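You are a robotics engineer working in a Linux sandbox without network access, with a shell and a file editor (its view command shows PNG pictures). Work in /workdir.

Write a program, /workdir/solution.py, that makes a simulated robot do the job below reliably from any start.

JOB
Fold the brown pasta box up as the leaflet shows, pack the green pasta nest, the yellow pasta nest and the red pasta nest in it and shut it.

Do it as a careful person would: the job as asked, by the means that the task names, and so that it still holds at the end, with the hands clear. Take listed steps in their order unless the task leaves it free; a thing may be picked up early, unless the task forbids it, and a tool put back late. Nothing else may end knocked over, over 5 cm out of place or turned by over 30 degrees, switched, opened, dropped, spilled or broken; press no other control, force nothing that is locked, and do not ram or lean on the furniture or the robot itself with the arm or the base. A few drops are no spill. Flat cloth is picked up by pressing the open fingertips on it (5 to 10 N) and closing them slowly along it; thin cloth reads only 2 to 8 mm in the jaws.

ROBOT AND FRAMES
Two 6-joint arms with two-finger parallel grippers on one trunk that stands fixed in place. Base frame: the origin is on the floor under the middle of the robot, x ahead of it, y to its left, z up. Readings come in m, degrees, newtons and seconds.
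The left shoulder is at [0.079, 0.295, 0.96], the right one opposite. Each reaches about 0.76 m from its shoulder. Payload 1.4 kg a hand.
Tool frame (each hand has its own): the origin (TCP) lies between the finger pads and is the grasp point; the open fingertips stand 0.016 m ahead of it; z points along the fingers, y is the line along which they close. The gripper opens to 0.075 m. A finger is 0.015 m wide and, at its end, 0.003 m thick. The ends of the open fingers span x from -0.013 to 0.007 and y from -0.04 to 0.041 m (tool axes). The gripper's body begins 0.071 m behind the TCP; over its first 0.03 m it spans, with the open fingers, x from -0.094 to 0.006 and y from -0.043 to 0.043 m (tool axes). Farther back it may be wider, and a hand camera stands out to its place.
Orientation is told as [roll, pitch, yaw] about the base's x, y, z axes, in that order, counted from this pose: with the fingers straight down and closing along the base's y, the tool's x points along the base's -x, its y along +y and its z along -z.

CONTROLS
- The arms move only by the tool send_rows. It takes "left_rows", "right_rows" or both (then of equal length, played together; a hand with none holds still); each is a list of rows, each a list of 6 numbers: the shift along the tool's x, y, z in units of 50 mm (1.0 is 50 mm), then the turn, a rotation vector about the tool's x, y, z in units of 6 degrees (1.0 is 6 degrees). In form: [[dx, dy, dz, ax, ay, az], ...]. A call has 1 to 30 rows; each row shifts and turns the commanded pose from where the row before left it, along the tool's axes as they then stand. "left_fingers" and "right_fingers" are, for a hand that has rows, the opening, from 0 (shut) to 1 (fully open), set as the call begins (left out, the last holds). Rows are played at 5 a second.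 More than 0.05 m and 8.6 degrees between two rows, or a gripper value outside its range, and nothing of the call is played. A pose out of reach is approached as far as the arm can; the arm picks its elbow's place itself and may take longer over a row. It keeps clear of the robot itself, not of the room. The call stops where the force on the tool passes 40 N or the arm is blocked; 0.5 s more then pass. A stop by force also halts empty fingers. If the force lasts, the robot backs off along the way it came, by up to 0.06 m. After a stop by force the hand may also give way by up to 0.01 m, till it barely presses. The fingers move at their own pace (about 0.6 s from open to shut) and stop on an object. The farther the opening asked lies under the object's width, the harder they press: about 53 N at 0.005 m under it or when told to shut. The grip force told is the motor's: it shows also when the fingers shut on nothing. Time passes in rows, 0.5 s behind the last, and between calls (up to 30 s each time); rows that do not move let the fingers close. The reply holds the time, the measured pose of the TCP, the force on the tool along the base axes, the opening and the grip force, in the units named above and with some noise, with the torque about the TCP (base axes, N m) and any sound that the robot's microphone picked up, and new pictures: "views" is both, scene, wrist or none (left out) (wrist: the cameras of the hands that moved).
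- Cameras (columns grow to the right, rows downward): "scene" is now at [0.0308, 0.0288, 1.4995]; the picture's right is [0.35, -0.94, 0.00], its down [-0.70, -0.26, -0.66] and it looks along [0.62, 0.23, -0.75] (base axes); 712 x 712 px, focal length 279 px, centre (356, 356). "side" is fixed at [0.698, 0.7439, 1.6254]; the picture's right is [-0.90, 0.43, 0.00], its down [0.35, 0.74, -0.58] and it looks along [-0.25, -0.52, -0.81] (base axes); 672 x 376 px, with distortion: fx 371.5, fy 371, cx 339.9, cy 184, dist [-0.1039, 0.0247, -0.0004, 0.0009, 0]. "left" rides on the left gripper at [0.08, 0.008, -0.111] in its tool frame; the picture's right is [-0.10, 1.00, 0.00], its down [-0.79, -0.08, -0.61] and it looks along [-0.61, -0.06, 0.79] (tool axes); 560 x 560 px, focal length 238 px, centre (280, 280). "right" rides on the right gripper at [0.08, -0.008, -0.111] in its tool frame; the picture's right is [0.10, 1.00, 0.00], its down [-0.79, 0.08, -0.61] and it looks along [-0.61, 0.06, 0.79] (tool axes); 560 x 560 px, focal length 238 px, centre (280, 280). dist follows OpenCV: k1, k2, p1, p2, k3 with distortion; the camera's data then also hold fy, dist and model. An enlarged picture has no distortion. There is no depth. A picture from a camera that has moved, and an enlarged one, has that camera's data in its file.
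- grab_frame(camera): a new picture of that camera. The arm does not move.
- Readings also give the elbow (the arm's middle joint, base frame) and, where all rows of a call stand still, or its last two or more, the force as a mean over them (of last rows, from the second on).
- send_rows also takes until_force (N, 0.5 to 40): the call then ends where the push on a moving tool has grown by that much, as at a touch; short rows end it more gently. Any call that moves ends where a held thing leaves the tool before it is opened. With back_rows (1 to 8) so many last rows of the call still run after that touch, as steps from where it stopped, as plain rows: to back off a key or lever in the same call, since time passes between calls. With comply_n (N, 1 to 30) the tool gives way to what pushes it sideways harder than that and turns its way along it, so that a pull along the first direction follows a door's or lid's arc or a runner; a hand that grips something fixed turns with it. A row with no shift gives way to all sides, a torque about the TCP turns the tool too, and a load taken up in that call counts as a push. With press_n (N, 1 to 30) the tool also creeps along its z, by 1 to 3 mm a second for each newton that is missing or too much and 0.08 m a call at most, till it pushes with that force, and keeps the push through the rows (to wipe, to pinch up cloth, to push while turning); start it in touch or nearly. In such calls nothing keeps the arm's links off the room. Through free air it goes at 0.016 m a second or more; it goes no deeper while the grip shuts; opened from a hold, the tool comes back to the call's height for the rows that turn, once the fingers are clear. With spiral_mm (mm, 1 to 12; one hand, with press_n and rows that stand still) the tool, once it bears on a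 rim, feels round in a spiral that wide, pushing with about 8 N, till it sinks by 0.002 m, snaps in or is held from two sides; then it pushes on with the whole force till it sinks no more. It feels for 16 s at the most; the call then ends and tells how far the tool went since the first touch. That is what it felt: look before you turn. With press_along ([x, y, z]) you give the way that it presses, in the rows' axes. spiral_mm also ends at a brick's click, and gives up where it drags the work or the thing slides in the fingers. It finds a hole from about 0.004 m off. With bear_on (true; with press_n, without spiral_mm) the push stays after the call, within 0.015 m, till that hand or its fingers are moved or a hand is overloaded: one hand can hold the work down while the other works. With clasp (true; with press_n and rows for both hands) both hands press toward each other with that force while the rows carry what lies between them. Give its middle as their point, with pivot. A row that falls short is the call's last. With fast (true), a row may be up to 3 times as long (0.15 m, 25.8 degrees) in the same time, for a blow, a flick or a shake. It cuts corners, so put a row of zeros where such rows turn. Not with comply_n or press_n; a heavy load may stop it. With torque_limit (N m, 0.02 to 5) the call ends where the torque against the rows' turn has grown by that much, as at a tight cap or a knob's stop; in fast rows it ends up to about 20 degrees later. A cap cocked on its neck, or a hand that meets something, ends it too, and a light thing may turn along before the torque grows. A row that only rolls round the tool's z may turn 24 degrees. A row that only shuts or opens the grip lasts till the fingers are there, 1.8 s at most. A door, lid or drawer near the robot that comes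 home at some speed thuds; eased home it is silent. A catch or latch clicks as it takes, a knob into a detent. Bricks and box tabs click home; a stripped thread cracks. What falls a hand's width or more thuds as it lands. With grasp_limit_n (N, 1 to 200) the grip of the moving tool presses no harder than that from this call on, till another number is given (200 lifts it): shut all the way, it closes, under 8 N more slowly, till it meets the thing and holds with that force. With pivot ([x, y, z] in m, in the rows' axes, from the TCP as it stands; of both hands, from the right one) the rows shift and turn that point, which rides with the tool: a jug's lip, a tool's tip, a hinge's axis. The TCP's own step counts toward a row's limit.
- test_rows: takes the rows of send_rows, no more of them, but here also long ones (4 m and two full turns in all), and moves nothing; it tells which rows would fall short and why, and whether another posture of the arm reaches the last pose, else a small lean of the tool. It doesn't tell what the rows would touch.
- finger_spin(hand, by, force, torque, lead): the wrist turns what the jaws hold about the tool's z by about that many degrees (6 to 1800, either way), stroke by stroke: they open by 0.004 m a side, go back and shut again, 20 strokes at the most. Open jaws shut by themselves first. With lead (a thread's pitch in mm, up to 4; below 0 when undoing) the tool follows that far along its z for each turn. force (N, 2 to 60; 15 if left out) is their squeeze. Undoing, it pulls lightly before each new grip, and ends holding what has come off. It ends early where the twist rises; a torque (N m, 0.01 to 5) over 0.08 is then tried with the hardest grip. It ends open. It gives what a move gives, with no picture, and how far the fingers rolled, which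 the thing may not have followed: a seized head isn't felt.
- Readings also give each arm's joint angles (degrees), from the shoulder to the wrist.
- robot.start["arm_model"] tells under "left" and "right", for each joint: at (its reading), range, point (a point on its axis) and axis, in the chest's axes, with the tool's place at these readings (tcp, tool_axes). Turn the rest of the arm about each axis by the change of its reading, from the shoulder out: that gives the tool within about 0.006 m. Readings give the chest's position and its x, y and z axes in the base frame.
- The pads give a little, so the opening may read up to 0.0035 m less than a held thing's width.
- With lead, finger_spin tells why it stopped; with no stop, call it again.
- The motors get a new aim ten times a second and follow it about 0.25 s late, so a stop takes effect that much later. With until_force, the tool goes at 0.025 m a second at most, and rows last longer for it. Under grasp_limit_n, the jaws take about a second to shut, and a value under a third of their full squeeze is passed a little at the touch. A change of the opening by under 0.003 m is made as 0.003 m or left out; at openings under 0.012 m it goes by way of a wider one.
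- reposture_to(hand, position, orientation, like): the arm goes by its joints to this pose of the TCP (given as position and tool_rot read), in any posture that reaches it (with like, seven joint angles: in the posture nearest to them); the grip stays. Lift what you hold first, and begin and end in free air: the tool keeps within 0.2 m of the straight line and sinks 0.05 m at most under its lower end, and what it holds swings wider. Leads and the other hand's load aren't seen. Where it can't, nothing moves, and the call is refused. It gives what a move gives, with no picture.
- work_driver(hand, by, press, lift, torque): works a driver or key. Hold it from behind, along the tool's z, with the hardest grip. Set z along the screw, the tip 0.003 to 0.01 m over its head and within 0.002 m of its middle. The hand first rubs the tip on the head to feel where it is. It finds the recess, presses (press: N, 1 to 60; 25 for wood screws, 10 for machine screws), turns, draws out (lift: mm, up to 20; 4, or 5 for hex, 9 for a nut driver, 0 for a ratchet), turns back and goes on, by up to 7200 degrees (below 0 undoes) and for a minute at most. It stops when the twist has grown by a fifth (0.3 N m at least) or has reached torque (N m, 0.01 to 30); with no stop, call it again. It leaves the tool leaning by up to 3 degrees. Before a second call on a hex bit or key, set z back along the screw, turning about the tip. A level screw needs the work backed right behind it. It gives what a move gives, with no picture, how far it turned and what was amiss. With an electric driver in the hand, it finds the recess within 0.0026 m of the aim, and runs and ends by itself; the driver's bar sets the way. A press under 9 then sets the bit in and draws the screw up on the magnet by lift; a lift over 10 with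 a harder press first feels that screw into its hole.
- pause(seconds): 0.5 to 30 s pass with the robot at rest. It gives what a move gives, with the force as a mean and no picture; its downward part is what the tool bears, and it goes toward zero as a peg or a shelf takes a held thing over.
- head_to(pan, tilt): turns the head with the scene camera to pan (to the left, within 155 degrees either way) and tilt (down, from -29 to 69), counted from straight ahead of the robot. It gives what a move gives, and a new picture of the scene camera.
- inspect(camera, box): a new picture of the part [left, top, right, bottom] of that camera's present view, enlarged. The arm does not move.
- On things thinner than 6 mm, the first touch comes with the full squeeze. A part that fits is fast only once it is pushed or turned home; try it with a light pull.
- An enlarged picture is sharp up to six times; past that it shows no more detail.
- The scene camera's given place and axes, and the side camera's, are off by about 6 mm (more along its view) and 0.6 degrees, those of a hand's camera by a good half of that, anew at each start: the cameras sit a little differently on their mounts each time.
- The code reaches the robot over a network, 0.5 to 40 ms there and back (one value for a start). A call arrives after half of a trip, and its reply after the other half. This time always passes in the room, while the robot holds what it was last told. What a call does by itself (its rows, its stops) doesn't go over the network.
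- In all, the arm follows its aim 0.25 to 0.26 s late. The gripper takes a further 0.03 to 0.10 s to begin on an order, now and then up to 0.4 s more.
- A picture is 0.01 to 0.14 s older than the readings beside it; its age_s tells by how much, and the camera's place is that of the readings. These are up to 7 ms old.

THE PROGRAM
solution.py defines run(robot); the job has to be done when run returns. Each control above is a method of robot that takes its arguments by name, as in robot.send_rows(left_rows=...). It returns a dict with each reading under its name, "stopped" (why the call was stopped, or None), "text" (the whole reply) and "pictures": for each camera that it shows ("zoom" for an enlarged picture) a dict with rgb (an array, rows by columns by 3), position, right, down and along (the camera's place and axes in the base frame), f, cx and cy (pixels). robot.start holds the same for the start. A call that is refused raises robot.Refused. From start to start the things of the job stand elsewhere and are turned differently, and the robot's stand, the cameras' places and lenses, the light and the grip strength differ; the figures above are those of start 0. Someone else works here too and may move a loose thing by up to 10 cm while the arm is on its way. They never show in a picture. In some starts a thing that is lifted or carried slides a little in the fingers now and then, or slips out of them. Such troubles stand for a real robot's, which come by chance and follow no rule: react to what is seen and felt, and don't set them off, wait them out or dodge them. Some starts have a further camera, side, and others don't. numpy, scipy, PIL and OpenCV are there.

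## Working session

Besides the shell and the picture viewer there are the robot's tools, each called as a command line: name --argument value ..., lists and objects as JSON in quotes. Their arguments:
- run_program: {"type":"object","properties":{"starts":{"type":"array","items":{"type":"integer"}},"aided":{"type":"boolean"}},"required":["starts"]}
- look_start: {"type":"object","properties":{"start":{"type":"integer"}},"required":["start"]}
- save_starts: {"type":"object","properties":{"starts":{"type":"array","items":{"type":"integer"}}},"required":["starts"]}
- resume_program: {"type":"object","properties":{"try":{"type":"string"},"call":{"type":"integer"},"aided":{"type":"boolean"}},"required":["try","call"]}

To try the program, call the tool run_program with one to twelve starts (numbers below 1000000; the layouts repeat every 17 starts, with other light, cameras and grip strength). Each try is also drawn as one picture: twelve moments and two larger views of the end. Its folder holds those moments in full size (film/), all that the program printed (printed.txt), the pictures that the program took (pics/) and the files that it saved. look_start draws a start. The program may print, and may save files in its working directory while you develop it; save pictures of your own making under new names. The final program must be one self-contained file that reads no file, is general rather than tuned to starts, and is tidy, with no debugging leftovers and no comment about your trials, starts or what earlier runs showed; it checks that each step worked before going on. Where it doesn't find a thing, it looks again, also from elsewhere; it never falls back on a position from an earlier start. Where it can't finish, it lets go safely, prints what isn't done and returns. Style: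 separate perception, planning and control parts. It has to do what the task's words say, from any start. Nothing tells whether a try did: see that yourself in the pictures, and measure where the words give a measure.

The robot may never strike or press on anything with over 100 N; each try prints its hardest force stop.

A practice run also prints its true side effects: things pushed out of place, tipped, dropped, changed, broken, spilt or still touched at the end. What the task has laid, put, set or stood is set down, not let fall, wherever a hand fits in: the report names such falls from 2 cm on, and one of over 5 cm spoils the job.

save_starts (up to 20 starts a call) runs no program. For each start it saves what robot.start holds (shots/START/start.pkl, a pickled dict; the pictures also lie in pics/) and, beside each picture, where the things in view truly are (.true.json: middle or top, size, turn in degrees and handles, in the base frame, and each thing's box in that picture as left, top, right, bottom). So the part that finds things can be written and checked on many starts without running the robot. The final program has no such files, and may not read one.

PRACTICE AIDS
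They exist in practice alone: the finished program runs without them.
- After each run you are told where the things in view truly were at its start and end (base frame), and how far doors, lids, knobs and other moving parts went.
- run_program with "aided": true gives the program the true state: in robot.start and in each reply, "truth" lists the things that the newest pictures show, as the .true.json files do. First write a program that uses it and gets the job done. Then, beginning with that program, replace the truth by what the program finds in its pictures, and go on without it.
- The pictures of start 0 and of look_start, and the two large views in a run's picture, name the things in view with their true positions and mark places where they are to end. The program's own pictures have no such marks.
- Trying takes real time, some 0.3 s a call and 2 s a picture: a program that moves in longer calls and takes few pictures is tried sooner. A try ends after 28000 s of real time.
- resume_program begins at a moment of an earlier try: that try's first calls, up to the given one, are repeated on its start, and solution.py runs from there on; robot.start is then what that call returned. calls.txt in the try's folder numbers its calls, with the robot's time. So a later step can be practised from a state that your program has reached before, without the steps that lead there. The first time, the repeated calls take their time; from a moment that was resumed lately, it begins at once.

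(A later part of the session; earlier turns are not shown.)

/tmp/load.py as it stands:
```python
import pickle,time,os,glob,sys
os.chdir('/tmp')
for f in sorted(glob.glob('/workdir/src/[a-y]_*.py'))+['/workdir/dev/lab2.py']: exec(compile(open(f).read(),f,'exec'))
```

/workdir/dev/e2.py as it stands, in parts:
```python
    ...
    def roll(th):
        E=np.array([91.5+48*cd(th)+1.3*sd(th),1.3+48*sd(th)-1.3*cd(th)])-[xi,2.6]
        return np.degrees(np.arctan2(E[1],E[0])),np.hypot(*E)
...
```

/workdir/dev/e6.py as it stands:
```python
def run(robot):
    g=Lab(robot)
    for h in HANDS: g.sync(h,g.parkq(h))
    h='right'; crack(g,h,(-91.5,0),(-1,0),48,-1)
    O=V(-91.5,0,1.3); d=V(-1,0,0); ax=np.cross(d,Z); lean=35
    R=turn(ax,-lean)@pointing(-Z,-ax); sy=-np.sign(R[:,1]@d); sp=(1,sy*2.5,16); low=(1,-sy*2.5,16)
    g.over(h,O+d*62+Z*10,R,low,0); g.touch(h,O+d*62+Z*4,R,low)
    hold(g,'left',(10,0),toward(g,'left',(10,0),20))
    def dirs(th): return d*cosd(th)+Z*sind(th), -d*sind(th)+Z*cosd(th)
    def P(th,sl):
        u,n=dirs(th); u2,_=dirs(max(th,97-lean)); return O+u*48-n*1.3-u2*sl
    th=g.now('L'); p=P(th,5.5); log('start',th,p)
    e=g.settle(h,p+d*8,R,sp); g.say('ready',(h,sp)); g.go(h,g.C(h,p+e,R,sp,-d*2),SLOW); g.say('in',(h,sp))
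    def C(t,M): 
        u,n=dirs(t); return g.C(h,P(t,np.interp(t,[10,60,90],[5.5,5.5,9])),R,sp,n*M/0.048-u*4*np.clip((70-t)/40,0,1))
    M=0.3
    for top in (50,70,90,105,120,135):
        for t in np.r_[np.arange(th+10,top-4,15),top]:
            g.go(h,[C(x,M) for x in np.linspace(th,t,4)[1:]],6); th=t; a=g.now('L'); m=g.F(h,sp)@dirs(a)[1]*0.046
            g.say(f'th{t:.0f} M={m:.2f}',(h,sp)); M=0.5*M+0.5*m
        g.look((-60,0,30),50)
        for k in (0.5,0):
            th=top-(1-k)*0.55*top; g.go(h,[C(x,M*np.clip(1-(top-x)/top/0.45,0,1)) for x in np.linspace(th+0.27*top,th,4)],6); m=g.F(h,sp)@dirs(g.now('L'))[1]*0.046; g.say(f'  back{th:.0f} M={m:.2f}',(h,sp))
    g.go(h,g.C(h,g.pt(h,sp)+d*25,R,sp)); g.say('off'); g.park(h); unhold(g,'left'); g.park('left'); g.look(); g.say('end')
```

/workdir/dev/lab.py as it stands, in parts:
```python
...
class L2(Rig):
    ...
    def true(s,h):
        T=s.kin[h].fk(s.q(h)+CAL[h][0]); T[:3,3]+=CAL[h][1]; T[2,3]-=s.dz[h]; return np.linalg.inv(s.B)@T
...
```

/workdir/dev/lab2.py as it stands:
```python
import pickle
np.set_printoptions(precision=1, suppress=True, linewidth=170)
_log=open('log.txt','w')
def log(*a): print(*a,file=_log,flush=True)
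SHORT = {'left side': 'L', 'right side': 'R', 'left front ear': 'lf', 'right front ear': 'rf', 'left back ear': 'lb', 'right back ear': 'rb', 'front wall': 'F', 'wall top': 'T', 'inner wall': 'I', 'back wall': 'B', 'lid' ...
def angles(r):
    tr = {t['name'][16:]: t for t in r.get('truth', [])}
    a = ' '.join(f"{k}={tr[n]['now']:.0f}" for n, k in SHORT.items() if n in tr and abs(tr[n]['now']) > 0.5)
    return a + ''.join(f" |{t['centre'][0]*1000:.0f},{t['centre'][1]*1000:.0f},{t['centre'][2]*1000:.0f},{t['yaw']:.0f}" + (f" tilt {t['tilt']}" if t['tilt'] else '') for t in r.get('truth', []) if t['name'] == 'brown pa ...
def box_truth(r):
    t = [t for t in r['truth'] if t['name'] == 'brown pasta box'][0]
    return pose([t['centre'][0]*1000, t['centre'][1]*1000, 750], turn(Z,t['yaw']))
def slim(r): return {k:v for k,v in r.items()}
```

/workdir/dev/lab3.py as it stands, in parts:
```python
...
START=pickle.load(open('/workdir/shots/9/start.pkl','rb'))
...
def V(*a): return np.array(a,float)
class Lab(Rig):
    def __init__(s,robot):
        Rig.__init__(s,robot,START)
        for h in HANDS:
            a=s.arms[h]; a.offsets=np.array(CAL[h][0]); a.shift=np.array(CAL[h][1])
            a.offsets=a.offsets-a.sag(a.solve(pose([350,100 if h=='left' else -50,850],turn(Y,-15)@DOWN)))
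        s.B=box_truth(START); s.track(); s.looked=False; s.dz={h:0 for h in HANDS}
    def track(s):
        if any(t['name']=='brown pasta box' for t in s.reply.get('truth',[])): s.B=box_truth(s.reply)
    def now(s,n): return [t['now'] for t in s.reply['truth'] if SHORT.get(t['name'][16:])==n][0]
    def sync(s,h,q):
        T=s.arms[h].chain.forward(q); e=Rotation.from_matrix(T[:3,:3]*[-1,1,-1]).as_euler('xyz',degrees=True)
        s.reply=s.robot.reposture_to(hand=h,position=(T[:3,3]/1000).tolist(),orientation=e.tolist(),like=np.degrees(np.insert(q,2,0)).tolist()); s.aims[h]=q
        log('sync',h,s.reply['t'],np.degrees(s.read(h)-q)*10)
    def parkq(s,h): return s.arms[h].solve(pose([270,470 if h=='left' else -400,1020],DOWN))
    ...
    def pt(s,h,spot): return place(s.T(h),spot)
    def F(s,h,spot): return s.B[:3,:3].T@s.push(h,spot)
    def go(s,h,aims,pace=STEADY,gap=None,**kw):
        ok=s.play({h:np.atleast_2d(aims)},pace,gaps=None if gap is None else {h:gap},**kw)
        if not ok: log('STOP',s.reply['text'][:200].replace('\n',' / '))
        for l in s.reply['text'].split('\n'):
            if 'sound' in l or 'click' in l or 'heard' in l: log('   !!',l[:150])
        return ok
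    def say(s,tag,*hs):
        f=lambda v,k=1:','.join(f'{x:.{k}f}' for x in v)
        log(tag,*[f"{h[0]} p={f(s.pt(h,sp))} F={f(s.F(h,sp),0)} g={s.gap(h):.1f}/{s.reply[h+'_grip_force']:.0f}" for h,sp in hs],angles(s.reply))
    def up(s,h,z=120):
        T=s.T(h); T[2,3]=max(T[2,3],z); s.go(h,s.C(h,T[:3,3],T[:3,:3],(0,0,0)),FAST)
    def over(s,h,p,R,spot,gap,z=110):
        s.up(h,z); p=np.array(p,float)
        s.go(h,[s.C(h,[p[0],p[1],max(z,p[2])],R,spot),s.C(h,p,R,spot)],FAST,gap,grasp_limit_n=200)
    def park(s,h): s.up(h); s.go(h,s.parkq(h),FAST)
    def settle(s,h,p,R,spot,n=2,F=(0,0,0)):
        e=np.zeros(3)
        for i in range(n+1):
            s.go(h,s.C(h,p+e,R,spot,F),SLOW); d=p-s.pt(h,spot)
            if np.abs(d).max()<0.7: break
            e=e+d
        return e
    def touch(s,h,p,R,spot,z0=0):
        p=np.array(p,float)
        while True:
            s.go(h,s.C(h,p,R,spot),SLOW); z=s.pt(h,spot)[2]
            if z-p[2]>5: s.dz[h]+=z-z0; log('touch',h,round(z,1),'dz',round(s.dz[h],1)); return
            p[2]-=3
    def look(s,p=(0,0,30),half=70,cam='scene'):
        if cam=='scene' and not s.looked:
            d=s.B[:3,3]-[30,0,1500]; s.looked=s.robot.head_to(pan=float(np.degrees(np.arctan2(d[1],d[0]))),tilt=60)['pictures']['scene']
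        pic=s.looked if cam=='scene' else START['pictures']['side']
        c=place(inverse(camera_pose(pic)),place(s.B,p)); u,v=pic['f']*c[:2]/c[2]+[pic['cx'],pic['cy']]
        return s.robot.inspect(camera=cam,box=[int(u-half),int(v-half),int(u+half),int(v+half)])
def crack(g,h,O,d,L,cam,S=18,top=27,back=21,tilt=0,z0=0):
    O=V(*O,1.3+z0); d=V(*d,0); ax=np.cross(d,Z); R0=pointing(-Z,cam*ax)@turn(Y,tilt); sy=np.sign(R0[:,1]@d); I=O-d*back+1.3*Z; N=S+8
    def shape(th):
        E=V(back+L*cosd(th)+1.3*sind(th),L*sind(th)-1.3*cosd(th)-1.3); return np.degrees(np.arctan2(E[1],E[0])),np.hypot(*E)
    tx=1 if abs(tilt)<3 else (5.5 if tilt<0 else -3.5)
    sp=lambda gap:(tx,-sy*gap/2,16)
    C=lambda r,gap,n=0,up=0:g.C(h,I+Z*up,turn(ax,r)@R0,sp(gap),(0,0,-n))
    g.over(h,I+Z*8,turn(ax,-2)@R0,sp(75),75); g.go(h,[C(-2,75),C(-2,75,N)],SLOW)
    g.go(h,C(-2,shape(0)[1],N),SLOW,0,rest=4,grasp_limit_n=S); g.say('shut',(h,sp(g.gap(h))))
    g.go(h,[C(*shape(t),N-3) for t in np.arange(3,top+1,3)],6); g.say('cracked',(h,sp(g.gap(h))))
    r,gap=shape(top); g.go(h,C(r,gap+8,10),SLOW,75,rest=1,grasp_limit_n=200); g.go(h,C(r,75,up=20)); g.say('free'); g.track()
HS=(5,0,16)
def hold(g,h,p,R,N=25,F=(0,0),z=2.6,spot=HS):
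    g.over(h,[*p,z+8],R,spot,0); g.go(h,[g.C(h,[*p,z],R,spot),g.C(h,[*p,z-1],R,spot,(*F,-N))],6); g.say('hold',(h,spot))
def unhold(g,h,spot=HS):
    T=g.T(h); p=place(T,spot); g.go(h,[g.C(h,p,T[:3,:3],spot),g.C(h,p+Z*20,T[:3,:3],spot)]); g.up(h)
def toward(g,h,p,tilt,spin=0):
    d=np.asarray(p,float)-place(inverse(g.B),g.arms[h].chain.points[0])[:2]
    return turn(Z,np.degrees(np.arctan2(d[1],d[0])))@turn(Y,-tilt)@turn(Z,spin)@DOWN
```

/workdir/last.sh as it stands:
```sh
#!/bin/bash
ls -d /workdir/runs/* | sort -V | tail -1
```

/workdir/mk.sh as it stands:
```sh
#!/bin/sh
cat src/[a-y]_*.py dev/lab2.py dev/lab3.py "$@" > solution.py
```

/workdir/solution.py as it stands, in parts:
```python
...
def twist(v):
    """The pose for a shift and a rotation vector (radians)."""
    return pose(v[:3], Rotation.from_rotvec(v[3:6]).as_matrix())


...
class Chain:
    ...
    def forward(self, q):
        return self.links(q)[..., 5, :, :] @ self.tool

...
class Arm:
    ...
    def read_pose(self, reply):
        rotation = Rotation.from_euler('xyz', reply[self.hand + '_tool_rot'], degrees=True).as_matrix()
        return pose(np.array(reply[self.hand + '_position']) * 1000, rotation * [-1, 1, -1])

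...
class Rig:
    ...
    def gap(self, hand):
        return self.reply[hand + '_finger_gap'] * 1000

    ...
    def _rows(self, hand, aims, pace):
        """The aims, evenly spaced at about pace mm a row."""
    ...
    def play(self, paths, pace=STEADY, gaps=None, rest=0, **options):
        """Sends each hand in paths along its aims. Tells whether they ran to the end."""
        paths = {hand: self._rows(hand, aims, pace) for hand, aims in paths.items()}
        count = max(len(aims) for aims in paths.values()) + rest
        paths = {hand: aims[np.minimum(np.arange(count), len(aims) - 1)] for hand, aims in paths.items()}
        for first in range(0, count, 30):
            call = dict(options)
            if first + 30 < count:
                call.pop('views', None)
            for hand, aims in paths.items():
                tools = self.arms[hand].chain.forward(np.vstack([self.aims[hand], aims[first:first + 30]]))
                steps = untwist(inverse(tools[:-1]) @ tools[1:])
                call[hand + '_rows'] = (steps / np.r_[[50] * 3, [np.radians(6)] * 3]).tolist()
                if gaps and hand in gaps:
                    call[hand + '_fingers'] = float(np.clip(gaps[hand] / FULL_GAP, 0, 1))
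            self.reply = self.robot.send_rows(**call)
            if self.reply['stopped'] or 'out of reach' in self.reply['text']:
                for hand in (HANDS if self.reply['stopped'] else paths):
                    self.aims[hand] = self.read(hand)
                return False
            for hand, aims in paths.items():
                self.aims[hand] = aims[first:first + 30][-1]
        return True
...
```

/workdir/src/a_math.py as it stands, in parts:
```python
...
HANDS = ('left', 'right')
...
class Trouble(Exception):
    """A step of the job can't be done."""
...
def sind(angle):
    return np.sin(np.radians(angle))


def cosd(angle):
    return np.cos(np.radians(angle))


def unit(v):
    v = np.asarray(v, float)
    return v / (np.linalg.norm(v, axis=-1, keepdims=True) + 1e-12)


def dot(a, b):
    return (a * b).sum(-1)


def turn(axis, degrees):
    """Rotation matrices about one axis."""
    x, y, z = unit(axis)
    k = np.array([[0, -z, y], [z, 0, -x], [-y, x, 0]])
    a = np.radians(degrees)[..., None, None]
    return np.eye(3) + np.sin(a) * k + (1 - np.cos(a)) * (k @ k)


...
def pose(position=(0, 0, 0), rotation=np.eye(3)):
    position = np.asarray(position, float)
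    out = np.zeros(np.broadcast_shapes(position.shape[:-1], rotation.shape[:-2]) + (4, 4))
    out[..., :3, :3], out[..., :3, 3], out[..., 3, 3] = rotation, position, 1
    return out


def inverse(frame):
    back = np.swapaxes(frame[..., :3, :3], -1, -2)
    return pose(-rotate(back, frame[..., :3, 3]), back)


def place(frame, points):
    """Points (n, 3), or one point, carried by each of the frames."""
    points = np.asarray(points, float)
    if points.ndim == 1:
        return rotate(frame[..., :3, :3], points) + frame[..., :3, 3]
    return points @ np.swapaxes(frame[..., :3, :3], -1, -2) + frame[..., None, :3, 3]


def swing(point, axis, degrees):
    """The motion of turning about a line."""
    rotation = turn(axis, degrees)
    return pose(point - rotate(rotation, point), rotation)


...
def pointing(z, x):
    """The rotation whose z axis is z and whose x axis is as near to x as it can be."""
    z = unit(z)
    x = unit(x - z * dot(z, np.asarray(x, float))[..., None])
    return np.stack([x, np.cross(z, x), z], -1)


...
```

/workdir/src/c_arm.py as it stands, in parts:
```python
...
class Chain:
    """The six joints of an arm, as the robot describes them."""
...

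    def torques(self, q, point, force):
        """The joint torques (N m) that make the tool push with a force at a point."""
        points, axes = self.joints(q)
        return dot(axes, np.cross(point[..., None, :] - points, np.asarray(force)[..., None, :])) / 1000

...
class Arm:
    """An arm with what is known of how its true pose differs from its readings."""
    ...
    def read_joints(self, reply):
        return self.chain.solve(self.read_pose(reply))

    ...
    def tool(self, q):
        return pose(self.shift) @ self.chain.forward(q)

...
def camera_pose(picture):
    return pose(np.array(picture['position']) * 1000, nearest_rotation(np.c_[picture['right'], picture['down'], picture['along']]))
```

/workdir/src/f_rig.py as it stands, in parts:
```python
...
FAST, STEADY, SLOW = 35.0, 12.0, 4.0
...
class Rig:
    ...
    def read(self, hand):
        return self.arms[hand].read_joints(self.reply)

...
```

View /tmp/g.png

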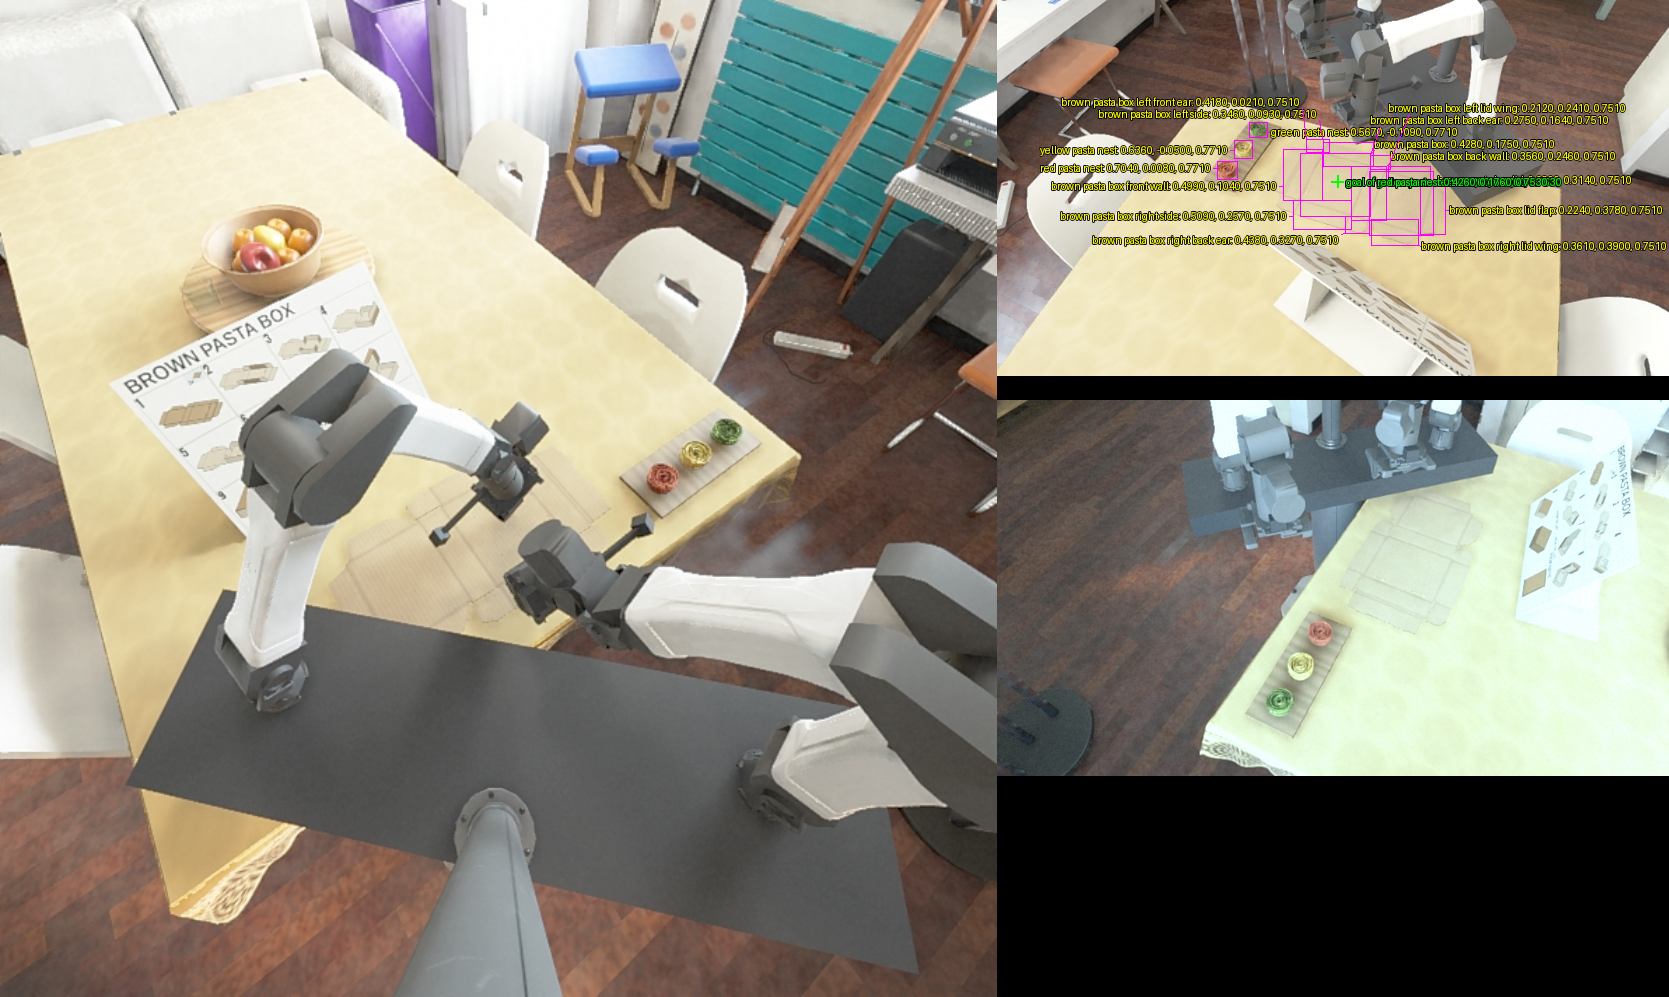

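```bash
cd /tmp; cat > t.py <<'EOF'
exec(open('/tmp/load.py').read())
import json
a=json.load(open('/workdir/runs/017_start9/pics/030_scene.json')); S=pickle.load(open('/workdir/shots/9/start.pkl','rb')); b=S['pictures']['side']
print({k:v for k,v in a.items()})
def ray(p,u,v):
    if 'dist' in p:
        x,y=cv2.undistortPoints(np.array([[[u,v]]],'f8'),np.array([[p['f'],0,p['cx']],[0,p['fy'],p['cy']],[0,0,1]]),np.array(p['dist']))[0,0]
    else: x,y=(u-p['cx'])/p['f'],(v-p['cy'])/p['f']
    C=camera_pose(p); return C[:3,3],C[:3,:3]@[x,y,1]
for z in (880,890,900,910):
    print(z,[ (lambda o,d:(o+d*(z-o[2])/d[2])[:2].round())(*ray(p,u,v)) for p,u,v in ((a,224/1.4,590/1.4),(a,127/1.4,785/1.4),(a,918/1.4,973/1.4),(b,499,58),(b,190,115))])
for z in (830,840,850,860):
    print(z,[ (lambda o,d:(o+d*(z-o[2])/d[2])[:2].round())(*ray(p,u,v)) for p,u,v in ((b,497,72),(b,196,135))])
c=Chain(S,'right'); print(c.points,c.axes,c.tool,c.wrist,sep='\n')
EOF
python3 t.py
```

```text
{'position': [0.0219, 0.0127, 1.4846], 'right': [0.1839, -0.9829, 0.0], 'down': [-0.8505, -0.1592, -0.5013], 'along': [0.4928, 0.0922, -0.8653], 'f': 331.4, 'cx': 356.0, 'cy': 356.0, 'age_s': 0.104}
880 [array([157., 415.]), array([-71., 414.]), array([ -71., -408.]), array([194., 407.]), array([ 171., -427.])]
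890 [array([155., 409.]), array([-69., 408.]), array([ -69., -401.]), array([205., 397.]), array([ 182., -426.])]
900 [array([153., 402.]), array([-68., 401.]), array([ -68., -394.]), array([216., 387.]), array([ 194., -424.])]
910 [array([151., 395.]), array([-66., 395.]), array([ -66., -387.]), array([228., 377.]), array([ 206., -423.])]
830 [array([194., 416.]), array([ 190., -427.])]
840 [array([204., 406.]), array([ 201., -426.])]
850 [array([215., 397.]), array([ 212., -424.])]
860 [array([226., 388.]), array([ 223., -423.])]
[[  60.  -299.9  919. ]
 [  79.8 -297.2  959.9]
 [ 162.8 -286.  1210.3]
 [ 412.6 -252.2 1203.1]
 [ 452.1 -246.9 1129.3]
 [ 413.1 -252.3 1093.8]]
[[ 0.   0.   1. ]
 [-0.1  1.   0. ]
 [-0.1  1.   0. ]
 [-0.1  1.   0. ]
 [-1.  -0.1 -0. ]
 [ 0.  -0.  -1. ]]
[[  -1.    -0.     0.   369.7]
 [  -0.     1.    -0.  -252.8]
 [  -0.    -0.    -1.   962.6]
 [   0.     0.     0.     1. ]]
[ 412.9 -252.2 1129.1]
```

```bash
cd /workdir; python3 - <<'EOF'
s=open('dev/lab3.py').read()
s=s.replace("if not ok: log('STOP',s.reply['text'][:200].replace('\\n',' / '))","s.rec.append((dict(s.aims),{k:v for k,v in s.reply.items()}))\n        if not ok: log('STOP',s.reply['stopped'],s.reply['text'].split('\\n')[-3:]); s.save(); raise Trouble('stop')")
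s=s.replace("s.looked=False;","s.looked=False; s.rec=[];")
s=s.replace("    def track(s):","    def save(s): pickle.dump(s.rec,open('rec.pkl','wb'))\n    def track(s):")
s=s.replace("F={f(s.F(h,sp),0)} g","F={f(s.F(h,sp),0)}/{s.reply[h+'_contact_force'][2]:.0f} g")
s=s.replace("S=18,top=27","S=16,N=28,top=27").replace("; N=S+8","")
s=s.replace("g.go(h,[C(-2,75),C(-2,75,N)],SLOW)","g.say('over',(h,sp(75))); g.go(h,[C(-2,75),C(-2,75,N)],8); g.say('seat',(h,sp(75)))")
s+='''
def slide(g,h,p,dx,dy,dyaw=0,tilt=10):
    R=toward(g,h,p,tilt); N=6
    g.over(h,[*p,12],R,HS,60); g.go(h,g.C(h,[*p,2.6],R,HS,(0,0,-N)),6); d=unit(V(dx,dy,0))*0.3*N
    g.go(h,[g.C(h,[p[0]+dx*k,p[1]+dy*k,2.6],turn(Z,dyaw*k)@R,HS,d-N*Z) for k in np.linspace(0,1,6)]); g.say('slid',(h,HS)); unhold(g,h); g.track()
'''
open('dev/lab3.py','w').write(s)
s=open('dev/e6.py').read()
s=s.replace("    h='right'; crack(g,h,(-91.5,0),(-1,0),48,-1)","    h='right'; slide(g,h,(0,30),50,0); crack(g,h,(-91.5,0),(-1,0),48,-1)\n    if g.now('L')<6: g.save(); return")
s=s.replace("lean=35","lean=30").replace("g.say('end')","g.say('end'); g.save()")
open('dev/e6.py','w').write(s)
EOF
./mk.sh dev/e6.py
```

```text
(no output)
```

run_program --starts '[9]' --aided true

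```text
start 9: the program crashed; ended at 9 s after 5 calls; force stops 0; side effects: pasta box is still touched; picture: runs/018_start9/film.png
truly, at the start (base frame, m): brown pasta box middle [0.392, 0.069, 0.751], turned 45.0 degrees; green pasta nest middle [0.655, -0.325, 0.771], turned 47.0 degrees; brown pasta box inside top [0.391, 0.07, 0.753], turned 45.0 degrees; yellow pasta nest middle [0.589, -0.264, 0.771], turned 97.0 degrees; red pasta nest middle [0.523, -0.202, 0.771], turned 147.0 degrees; brown pasta box left back ear middle [0.24, 0.058, 0.751], turned to 0.0 degrees (shut 90.0, open 0.0); brown pasta box left side middle [0.31, -0.013, 0.751], turned to 0.0 degrees (shut 90.0, open 0.0); brown pasta box back wall middle [0.321, 0.14, 0.751], turned to -0.0 degrees (shut 90.0, open 0.0); brown pasta box left lid wing middle [0.177, 0.135, 0.751], turned to 0.0 degrees (shut 90.0, open 0.0); brown pasta box lid middle [0.253, 0.208, 0.751], turned to 0.0 degrees (shut 90.0, open 0.0); brown pasta box left front ear middle [0.383, -0.085, 0.751], turned to -0.0 degrees (shut 90.0, open 0.0); brown pasta box front wall middle [0.464, -0.002, 0.751], turned to -0.0 degrees (shut 90.0, open 0.0); pasta board middle [0.589, -0.264, 0.754], turned 47.0 degrees; brown pasta box right back ear middle [0.403, 0.221, 0.751], turned to 0.0 degrees (shut 90.0, open 0.0); brown pasta box wall top middle [0.483, -0.022, 0.751], turned to -0.0 degrees (shut 90.0, open 0.0); brown pasta box lid flap middle [0.189, 0.272, 0.751], turned to 0.0 degrees (shut 90.0, open 0.0)
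truly, at the end (base frame, m): brown pasta box middle [0.392, 0.069, 0.751], turned 45.0 degrees; green pasta nest middle [0.655, -0.325, 0.771], turned 47.0 degrees; brown pasta box inside top [0.391, 0.07, 0.753], turned 45.0 degrees; yellow pasta nest middle [0.589, -0.264, 0.771], turned 97.0 degrees; red pasta nest middle [0.523, -0.202, 0.771], turned 147.0 degrees; brown pasta box back wall middle [0.321, 0.14, 0.751], turned to 0.0 degrees (shut 90.0, open 0.0); brown pasta box right side middle [0.474, 0.151, 0.752], turned to 0.0 degrees (shut 90.0, open 0.0); brown pasta box left side middle [0.31, -0.013, 0.752], turned to 0.0 degrees (shut 90.0, open 0.0); brown pasta box front wall middle [0.464, -0.002, 0.752], turned to -0.0 degrees (shut 90.0, open 0.0); brown pasta box right back ear middle [0.403, 0.221, 0.752], turned to 0.0 degrees (shut 90.0, open 0.0); brown pasta box left back ear middle [0.24, 0.058, 0.752], turned to 0.0 degrees (shut 90.0, open 0.0); brown pasta box wall top middle [0.483, -0.022, 0.752], turned to -0.0 degrees (shut 90.0, open 0.0); brown pasta box lid middle [0.253, 0.208, 0.751], turned to -0.0 degrees (shut 90.0, open 0.0); brown pasta box right front ear middle [0.546, 0.078, 0.752], turned to -0.0 degrees (shut 90.0, open 0.0); brown pasta box left front ear middle [0.383, -0.085, 0.752], turned to -0.0 degrees (shut 90.0, open 0.0); brown pasta box inner wall middle [0.502, -0.041, 0.752], turned to -0.0 degrees (shut 90.0, open 0.0)
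truly, parts that move: brown pasta box left back ear turns from 90 (shut) to 0 (open) degrees: 0 at the start, 0 to 0 on the way, 0 at the end; brown pasta box left side turns from 90 (shut) to 0 (open) degrees: 0 at the start, 0 to 0 on the way, 0 at the end; brown pasta box back wall turns from 90 (shut) to 0 (open) degrees: -0 at the start, -0 to -0 on the way, 0 at the end; brown pasta box left lid wing turns from 90 (shut) to 0 (open) degrees: 0 at the start, 0 to 0 on the way, 0 at the end; brown pasta box lid turns from 90 (shut) to 0 (open) degrees: 0 at the start, 0 to 0 on the way, -0 at the end; brown pasta box left front ear turns from 90 (shut) to 0 (open) degrees: -0 at the start, -0 to -0 on the way, -0 at the end; brown pasta box front wall turns from 90 (shut) to 0 (open) degrees: -0 at the start, -0 to -0 on the way, -0 at the end; brown pasta box right back ear turns from 90 (shut) to 0 (open) degrees: 0 at the start, 0 to 0 on the way, 0 at the end
Traceback (most recent call last):
  File "solution.py", line 412, in run
    h='right'; slide(g,h,(0,30),50,0); crack(g,h,(-91.5,0),(-1,0),48,-1)
               ~~~~~^^^^^^^^^^^^^^^^^
  File "solution.py", line 408, in slide
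    g.go(h,[g.C(h,[p[0]+dx*k,p[1]+dy*k,2.6],turn(Z,dyaw*k)@R,HS,d-N*Z) for k in np.linspace(0,1,6)]); g.say('slid',(h,HS)); unhold(g,h); g.track()
            ~~~^^^^^^^^^^^^^^^^^^^^^^^^^^^^^^^^^^^^^^^^^^^^^^^^^^^^^^^
  File "solution.py", line 346, in C
    def C(s,h,p,R,spot,F=(0,0,0)): return s.arms[h].aim(s.Q(h,p,R,spot),s.B[:3,:3]@np.asarray(F,float),spot)
                                                        ~~~^^^^^^^^^^^^
  File "solution.py", line 344, in Q
    if np.min(s.arms[h].chain.margin(q))<0: raise Trouble(f'IK {h} {p} {np.degrees(q)}')
                                            ^^^^^^^^^^^^^^^^^^^^^^^^^^^^^^^^^^^^^^^^^^^^
<run_path>.Trouble: IK right [np.float64(30.000000000000004), np.float64(30.0), 2.6] [50.9 86.1  9.3 74.6 89.9 -0.5]
```

```bash
cd /workdir; head -70 $(./last.sh)/log.txt | cut -c1-250
```

```text
sync left 1.6 [ 0.6  1.1  0.8 -3.2  3.9  2.6]
sync right 2.7 [ 0.6  2.3 -2.1 -1.2  2.8  3.6]
```

```bash
cd /tmp; cat > t.py <<'EOF'
exec(open('/tmp/load.py').read())
import json,collections
D=collections.defaultdict(list)
for n in range(17):
    ts={t['name']:t for f in glob.glob(f'/workdir/shots/{n}/pics/*.true.json') for t in json.load(open(f))['things']}
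    Bi=inverse(box_truth({'truth':ts.values()}))
    for k,t in ts.items():
        if 'pivot' in t: D[k].append(np.r_[place(Bi,np.array(t['pivot'])*1000)[:2],place(Bi,np.array(t['centre'])*1000)[:2]])
        elif k in('box leaflet','pasta board') and n in (0,3,9,13,14,8): print(n,k,place(Bi,np.array(t['centre'])*1000),t['size'],t['yaw']-ts['brown pasta box']['yaw'])
for k,v in D.items(): print(k[16:].ljust(18),len(v),np.mean(v,0),np.std(v,0))
EOF
python3 t.py
```

```text
3 pasta board [ -34. -319.    4.] [0.11, 0.28, 0.009] -95.0
9 pasta board [ -96.2 -374.8    4. ] [0.11, 0.28, 0.009] 2.0
back wall          17 [ -0.2  76.8  -0.  100.9] [0.4 0.3 0.5 0.3]
left back ear      17 [-116.3   73.1 -115.6  100.3] [0.3 0.4 0.5 0.3]
left side          17 [ -91.6    0.1 -115.9    0. ] [0.4 0.4 0.2 0.2]
lid                17 [ -0.2 124.8  -0.1 196.4] [0.3 0.3 0.3 0.3]
left lid wing      15 [ -87.2  196.6 -105.4  199.6] [0.4 0.5 0.4 0.5]
right back ear     14 [116.   73.3 115.3 100.2] [0.4 0.3 0.6 0.4]
left front ear     16 [-116.3  -73.1 -115.8 -102.3] [0.3 0.3 0.5 0.4]
right side         15 [ 91.6   0.1 115.6   0.1] [0.5 0.4 0.5 0.4]
right lid wing     6 [ 86.7 196.6 104.9 199.6] [0.3 0.6 0.3 0.3]
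front wall         17 [  -0.1  -76.4   -0.1 -100.7] [0.3 0.3 0.3 0.4]
lid flap           5 [ -0.3 267.6  -0.3 287.4] [0.3 0.3 0.3 0.3]
wall top           13 [  -0.1 -124.4   -0.1 -127.9] [0.2 0.3 0.3 0.5]
inner wall         9 [   0.  -131.1    0.2 -155. ] [0.3 0.3 0.4 0.2]
right front ear    6 [ 116.1  -73.   115.7 -102.1] [0.5 0.3 0.3 0.3]
```

```bash
cd /workdir; cat > src/b_shapes.py <<'EOF'


# ======================================================================================
# Model of the box
# ======================================================================================
# The box's frame has its origin under the middle of the base, +y toward the lid and +z up.

CARD = 2.6
WALL = 48.0


class Block:
    """A convex outline (anticlockwise), drawn out from one height to another, at a pose."""

    def __init__(self, frame, outline, low, high):
        self.frame, self.outline, self.low, self.high = frame, np.array(outline, float), low, high
        along = unit(np.roll(self.outline, -1, 0) - self.outline)
        self.normals = along[:, ::-1] * [1, -1]

    def distance(self, points):
        local = (points - self.frame[:3, 3]) @ self.frame[:3, :3]
        across = (local[..., :2] @ self.normals.T - dot(self.outline, self.normals)).max(-1)
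        upward = np.maximum(self.low - local[..., 2], local[..., 2] - self.high)
        return np.hypot(np.maximum(across, 0), np.maximum(upward, 0)) + np.minimum(np.maximum(across, upward), 0)

    def hides(self, eye, points):
        """Which of the points the block hides from the eye."""
        eye = place(inverse(self.frame), eye)
        rays = place(inverse(self.frame), points) - eye
        normals = np.vstack([np.c_[self.normals, np.zeros(len(self.normals))], Z, -Z])
        room = np.r_[dot(self.outline, self.normals), self.high, -self.low] - normals @ eye
        rate = rays @ normals.T
        share = room / np.where(np.abs(rate) < 1e-9, 1e-9, rate)
        enter = np.where(rate < 0, share, 0).max(1)
        return np.maximum(enter, 0) < np.minimum(np.where(rate >= 0, share, 1).min(1), 1)


def rectangle(left, right, near, far):
    return [(left, near), (right, near), (right, far), (left, far)]


class Panel:
    """A panel of the flat blank: what it hangs on, its crease, the way it sticks out and its outline."""

    def __init__(self, parent, crease, outward, outline):
        self.parent, self.outline = parent, np.array(outline, float)
        self.crease, self.outward = np.array([*crease, CARD / 2]), np.array([*outward, 0.0])
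        self.axis = np.cross(self.outward, Z)
        self.length = ((self.outline - crease) @ outward).max()

    def mirrored(self):
        flip = np.array([-1, 1])
        return Panel(self.parent.replace('right', 'left'), self.crease[:2] * flip, self.outward[:2] * flip,
                     self.outline[::-1] * flip)


def _panels():
    right = {
        'right side': Panel('base', (91.5, 0), (1, 0), rectangle(91.5, 139.5, -73.6, 73.6)),
        'right front ear': Panel('right side', (116, -73.2), (0, -1), [
            (94.5, -73.2), (94.5, -133.5), (127.5, -133.5), (137.5, -113.5), (137.5, -73.2)]),
        'right back ear': Panel('right side', (116, 73.2), (0, 1), [
            (94.5, 73.2), (137.5, 73.2), (137.5, 109.6), (127.5, 129.6), (94.5, 129.6)]),
        'right wing': Panel('lid', (87, 196.5), (1, 0), [
            (87, 131.5), (97, 136), (103, 140), (115, 156), (126.3, 176), (126.3, 247.5), (87, 262)])}
    return {
        'base': Panel(None, (0, 0), (0, 1), rectangle(-91.5, 91.5, -76.5, 76.5)),
        'front wall': Panel('base', (0, -76.5), (0, -1), rectangle(-92.3, 92.3, -124.5, -76.5)),
        'wall top': Panel('front wall', (0, -124.5), (0, -1), rectangle(-88.3, 88.3, -131.1, -124.5)),
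        'inner wall': Panel('wall top', (0, -131.1), (0, -1), [(-85.6, -178), (85.6, -178), (88.3, -131.1), (-88.3, -131.1)]),
        'back wall': Panel('base', (0, 76.5), (0, 1), rectangle(-91.5, 91.5, 76.5, 124.7)),
        'lid': Panel('back wall', (0, 124.7), (0, 1), rectangle(-87, 87, 124.7, 267.7)),
        'flap': Panel('lid', (0, 267.7), (0, 1), [(-81.4, 267.7), (81.4, 267.7), (69.7, 308.5), (-69.7, 308.5)]),
        **right, **{name.replace('right', 'left'): panel.mirrored() for name, panel in right.items()}}


PANELS = _panels()


class Box:
    """Where the box is and how far each of its creases is folded."""

    def __init__(self, frame, angles=None):
        self.frame = frame
        self.angles = {name: 0.0 for name in PANELS} | (angles or {})

    def folded(self, angles):
        return Box(self.frame, self.angles | angles)

    def at(self, frame):
        return Box(frame, self.angles)

    def panel(self, name):
        """What carries a panel's points from the flat blank to their place in the room."""
        panel = PANELS[name]
        if panel.parent is None:
            return self.frame
        return self.panel(panel.parent) @ swing(panel.crease, panel.axis, self.angles[name])

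    def blocks(self):
        return {name: Block(self.panel(name), panel.outline, 0, CARD) for name, panel in PANELS.items()}


# ======================================================================================
# Shape of the robot
# ======================================================================================

PLATFORM = Block(np.eye(4), rectangle(-72, 160, -415, 415), 820, 900)
TIP = 16.0


def _balls(first, last, count, radius):
    return np.c_[np.linspace(first, last, count), np.full(count, radius)]


def _finger():
    """Balls (x, y, z, radius) that fill a finger whose pad lies at y = 0."""
    rows = []
    for z in (14.7, 11, 7, 2, -4, -10, -17, -24, -32, -40, -48):
        radius = np.interp(z, [-45, -8, 16], [11, 2.8, 1.25])
        back = np.interp(z, [-42, -34, -22, 7, 16], [-94, -65, -45, -13, -4])
        count = int((6 - back - 2 * radius) / max(5, 1.6 * radius)) + 2
        rows.append(_balls((back + radius, radius, z), (6 - radius, radius, z), count, radius))
    return np.vstack(rows)


FINGER = _finger()
PALM = np.vstack([_balls((x, -29, -70), (x, 29, -70), 4, 15) for x in np.linspace(-80, -8, 5)]
                 + [_balls((-44, 0, -105), (-44, 0, -150), 3, 34), _balls((0, 0, -115), (60, 0, -115), 5, 9),
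                    [(82, 0, -113, 25)]])


def hand_balls(gap):
    """Balls that fill the gripper, in the tool's frame."""
    finger = FINGER + [0, gap / 2, 0, 0]
    return np.vstack([finger, finger * [1, -1, 1, 1], PALM])


def carry(frames, balls):
    centres = place(frames, balls[:, :3])
    return np.concatenate([centres, np.broadcast_to(balls[:, 3:], centres.shape[:-1] + (1,))], -1)


def clearance(balls, blocks):
    """The least distance from the balls (..., n, 4) to any of the blocks."""
    return np.min([(block.distance(balls[..., :3]) - balls[..., 3]).min(-1) for block in blocks], 0)


def apart(a, b):
    """The least distance between two sets of balls."""
    a, b = a[..., :, None, :], b[..., None, :, :]
    return (np.linalg.norm(a[..., :3] - b[..., :3], axis=-1) - a[..., 3] - b[..., 3]).min((-1, -2))
EOF
python3 - <<'EOF'
s=open('/workdir/src/c_arm.py').read()
s=s.replace('''    def torques(self, q, point, force):''','''    def balls(self, q):
        """Balls that fill the upper arm, the forearm and the wrist."""
        p, links = self.points, self.links(q)
        outward = unit(p[4] - self.wrist)
        parts = {1: _balls(p[1] + 90 * unit(p[2] - p[1]), p[2], 4, 55), 2: _balls(p[2] + 45 * Z, p[3], 7, 44),
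                 3: np.vstack([_balls(p[3], p[3] + 30 * outward, 2, 42), _balls(self.wrist, self.wrist + 62 * outward, 3, 38)])}
        return np.concatenate([carry(links[..., link, :, :], balls) for link, balls in parts.items()], -2)

    def torques(self, q, point, force):''')
open('/workdir/src/c_arm.py','w').write(s)
EOF
cat > /tmp/t.py <<'EOF'
exec(open('/tmp/load.py').read())
S=pickle.load(open('/workdir/shots/9/start.pkl','rb'))
B,st,data=pickle.load(open('/workdir/runs/016_start9/data.pkl','rb'))
print(len(FINGER),len(PALM))
ims=[]
for cam in ('scene','side'):
  p=S['pictures'][cam]; im=cv2.resize(p['rgb'],None,fx=1.5,fy=1.5); C=inverse(camera_pose(p))
  for h in HANDS:
    a=Arm(S,h); q=a.read_joints(S); b=np.vstack([a.chain.balls(q),carry(a.tool(q),hand_balls(75))]); c=place(C,b[:,:3])
    for x,r in zip(c,b[:,3]): cv2.circle(im,tuple(((p['f']*x[:2]/x[2]+[p['cx'],p['cy']])*1.5).astype(int)),int(1.5*p['f']*r/x[2]),(255,0,0),1)
  ims.append(im)
g=np.zeros((700,1068+600,3),'u1'); g[:,:1068]=ims[0][200:900]; g[:564,1068:]=ims[1][:,150:750]
cv2.imwrite('/tmp/g.png',g[...,::-1])
EOF
cd /tmp; python3 t.py
```

```text
62 29
```

View /tmp/g.png

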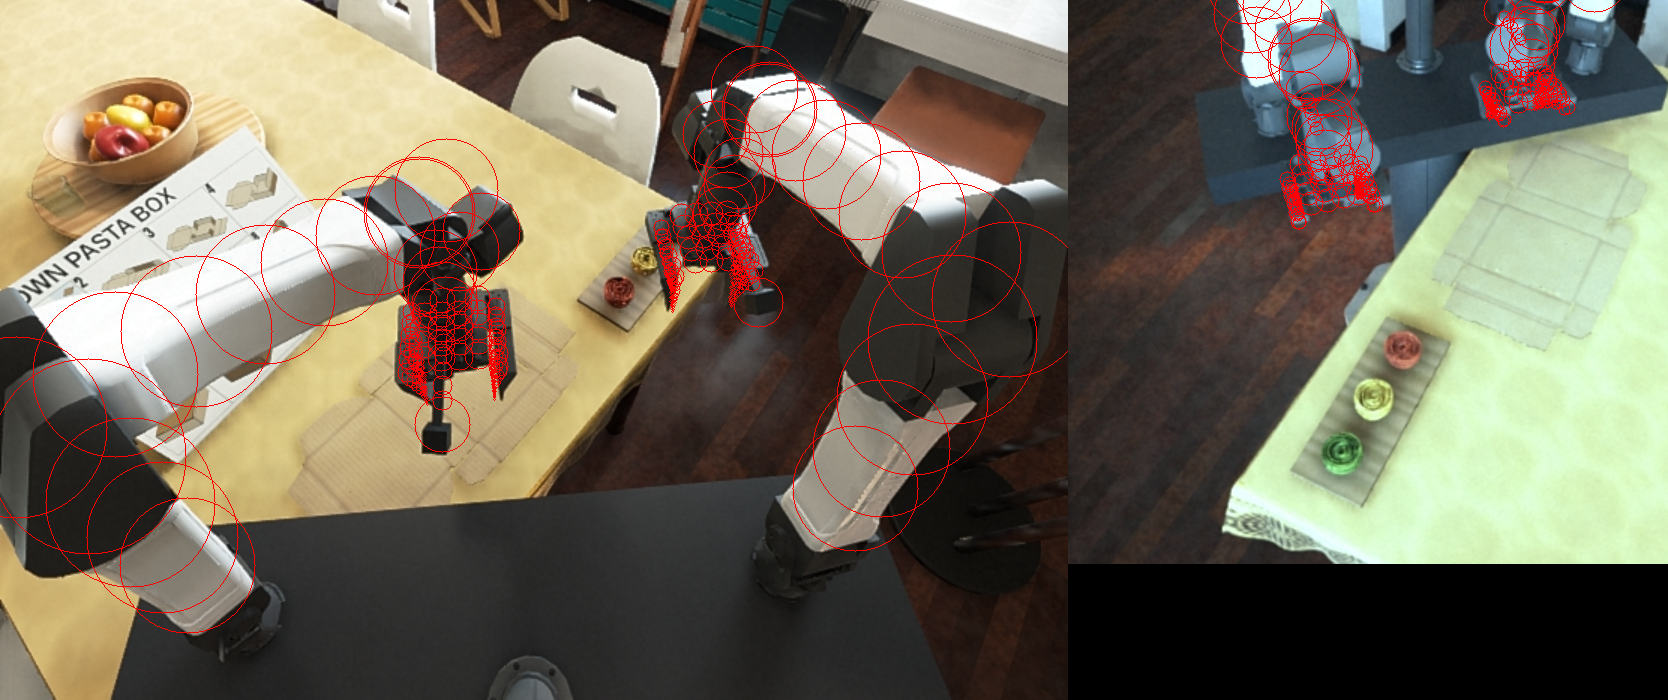

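```bash
cd /workdir; cat > dev/dry.py <<'EOF'
import os,sys; os.chdir('/tmp')
exec(compile(open('/workdir/solution.py').read(),'solution.py','exec'))
DRY=True
class Fake:
    def __init__(s):
        s.start=dict(START); s.r=dict(START,stopped=None,text=''); s.a={h:Arm(START,h) for h in HANDS}; s.T={h:s.a[h].read_pose(START) for h in HANDS}
    def out(s,dt):
        s.r=dict(s.r,t=s.r['t']+dt)
        for h,T in s.T.items(): s.r[h+'_position']=T[:3,3]/1000; s.r[h+'_tool_rot']=Rotation.from_matrix(T[:3,:3]*[-1,1,-1]).as_euler('xyz',degrees=True)
        return s.r
    def reposture_to(s,hand,position,orientation,like): s.T[hand]=s.a[hand].read_pose({hand+'_position':position,hand+'_tool_rot':orientation}); return s.out(1)
    def send_rows(s,**k):
        for h in HANDS:
            for r in k.get(h+'_rows',[]): s.T[h]=s.T[h]@twist(np.array(r)*np.r_[[50]*3,[np.radians(6)]*3]); n=len(k[h+'_rows'])
            if h+'_fingers' in k: s.r[h+'_finger_gap']=k[h+'_fingers']*0.075
        return s.out(0.5+0.2*n)
    def head_to(s,**k): return dict(s.out(1),pictures=START['pictures'])
    def inspect(s,**k): return s.out(0)
    def pause(s,seconds): return s.out(seconds)
f=Fake()
try: run(f)
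finally: print('dry t',f.r['t']); os.system("grep -a NEAR /tmp/log.txt | head -20; echo last: $(tail -1 /tmp/log.txt | cut -c1-100)")
EOF
python3 - <<'EOF'
s=open('dev/lab3.py').read()
s=s.replace("DOWN=np","DRY=False\nDOWN=np",1)
s=s.replace("def now(s,n): return","def now(s,n,dry=0):\n        if DRY: return dry\n        return")
s=s.replace("        ok=s.play(","        s.check(h,np.atleast_2d(aims),gap)\n        ok=s.play(")
s=s.replace("    def save(s)","""    def balls(s,h,q,gap=None):
        a=s.arms[h]; return np.concatenate([a.chain.balls(q),carry(a.chain.forward(q),hand_balls(s.gap(h) if gap is None else gap))],-2)
    def check(s,h,aims,gap):
        if not DRY: return
        o=[k for k in HANDS if k!=h][0]; b=s.balls(h,s._rows(h,aims,30),gap)
        c=clearance(b,[PLATFORM]).min(); d=apart(b,s.balls(o,s.aims[o])).min()
        if min(c,d)<15: log('NEAR',h,'platform',round(c),'other',round(d),'after',s.tag)
    def save(s)""")
s=s.replace("s.rec=[];","s.rec=[]; s.tag='';").replace("        f=lambda v,k=1","        s.tag=tag; f=lambda v,k=1")
s=s.replace("        p=np.array(p,float)\n        while True:","        p=np.array(p,float)\n        while not DRY:")
s=s.replace("unhold(g,h); g.track()\n","unhold(g,h); g.track()\n    if DRY: g.B=g.B@pose([p[0]+dx,p[1]+dy,0],turn(Z,dyaw))@pose([-p[0],-p[1],0])\n")
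s=s.replace("        if any(t['name']","        if not DRY and any(t['name']")
open('dev/lab3.py','w').write(s)
s=open('dev/e6.py').read()
s=s.replace("(0,30),50,0)","(-20,0),50,0,tilt=25)").replace("g.now('L')<6","g.now('L',10)<6").replace("th=g.now('L')","th=g.now('L',10)")
open('dev/e6.py','w').write(s)
EOF
./mk.sh dev/e6.py; python3 dev/dry.py 2>&1 | tail -12
```

```text
last: cracked r p=-103.6,11.1,-20.9 F=-0,-0,-0/0 g=0.0/0 |392,69,751,45
dry t 23.799999999999997
Traceback (most recent call last):
  File "/workdir/dev/dry.py", line 21, in <module>
    try: run(f)
         ~~~^^^
  File "solution.py", line 584, in run
  File "solution.py", line 566, in crack
  File "solution.py", line 562, in <lambda>
  File "solution.py", line 516, in C
  File "solution.py", line 514, in Q
Trouble: IK right [-70.5   0.   22.6] [ 53.   71.5  35.5  89.6  87.7 -82.3]
```

```bash
cd /workdir; cat > dev/e6.py <<'EOF'
def run(robot):
    g=Lab(robot)
    for h in HANDS: g.sync(h,g.parkq(h))
    h='left'; o='right'; n='R'; d=V(1,0,0); O=d*91.5+V(0,15,1.3); crack(g,h,O[:2],d[:2],48,-1)
    if g.now(n,10)<6: g.save(); return
    ax=np.cross(d,Z); lean=12
    R=turn(ax,-lean)@pointing(-Z,-ax); sy=-np.sign(R[:,1]@d); sp=(1,sy*2.5,16); low=(1,-sy*2.5,16)
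    g.over(h,O+d*62+Z*10,R,low,0); g.touch(h,O+d*62+Z*4,R,low)
    hold(g,o,(-15,0),toward(g,o,(-15,0),25),F=(2,0))
    def dirs(th): return d*cosd(th)+Z*sind(th), -d*sind(th)+Z*cosd(th)
    def P(th,sl):
        u,n=dirs(th); u2,_=dirs(max(th,97-lean)); return O+u*48-n*1.3-u2*sl
    th=g.now(n,10); p=P(th,5.5); log('start',th,p)
    e=g.settle(h,p+d*6,R,sp); g.say('ready',(h,sp)); g.go(h,g.C(h,p+e,R,sp,-d*8),SLOW); g.say('in',(h,sp))
    def C(t,M): 
        u,n=dirs(t); return g.C(h,P(t,np.interp(t,[10,60,90],[5.5,5.5,7])),R,sp,n*M/0.046-u*np.interp(t,[10,50,80],[9,6,1]))
    M=0.3
    for top in (50,70,90,105,120,135):
        for t in np.r_[np.arange(th+10,top-4,15),top]:
            g.go(h,[C(x,M) for x in np.linspace(th,t,4)[1:]],6); th=t; a=g.now(n); m=g.F(h,sp)@dirs(a)[1]*0.046
            g.say(f'th{t:.0f} M={m:.2f}',(h,sp)); M=max(0.2,0.5*M+0.5*m)
        g.look((60,0,30),50)
        for k in (0.5,0):
            th=top-(1-k)*0.55*top; g.go(h,[C(x,M*np.clip(1-(top-x)/top/0.45,0,1)) for x in np.linspace(th+0.27*top,th,4)],6); m=g.F(h,sp)@dirs(g.now(n))[1]*0.046; g.say(f'  back{th:.0f} M={m:.2f}',(h,sp))
    g.go(h,g.C(h,g.pt(h,sp)+d*20,R,sp)); g.say('off'); g.park(h); unhold(g,o); g.park(o); g.look(); g.say('end'); g.save()
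EOF
./mk.sh dev/e6.py; python3 dev/dry.py 2>&1 | tail -12
```

```text
last: free |392,69,751,45
dry t 14.599999999999998
Traceback (most recent call last):
  File "/workdir/dev/dry.py", line 21, in <module>
    try: run(f)
         ~~~^^^
  File "solution.py", line 588, in run
  File "solution.py", line 535, in over
  File "solution.py", line 516, in C
  File "solution.py", line 514, in Q
Trouble: IK left [np.float64(153.5), np.float64(15.0), 110] [ 13.3  81.8  -3.5 108.   79.8 -32.2]
```

```bash
cd /workdir; sed -i 's/R=turn(ax,-lean)@pointing(-Z,-ax); sy=-np.sign(R\[:,1\]@d); sp=(1,sy\*2.5,16); low=(1,-sy\*2.5,16)/R=turn(ax,-lean)@pointing(-Z,-ax)@turn(Y,-18); sy=-np.sign(R[:,1]@d); sp=(5,sy*2.5,16); low=(6,-sy*2.5,16)/' dev/e6.py; sed -i 's/z=110/z=85/; s/z=120/z=95/' dev/lab3.py; ./mk.sh dev/e6.py; python3 dev/dry.py 2>&1 | tail -8
```

```text
last: end |392,69,751,45
dry t 79.80000000000003
```

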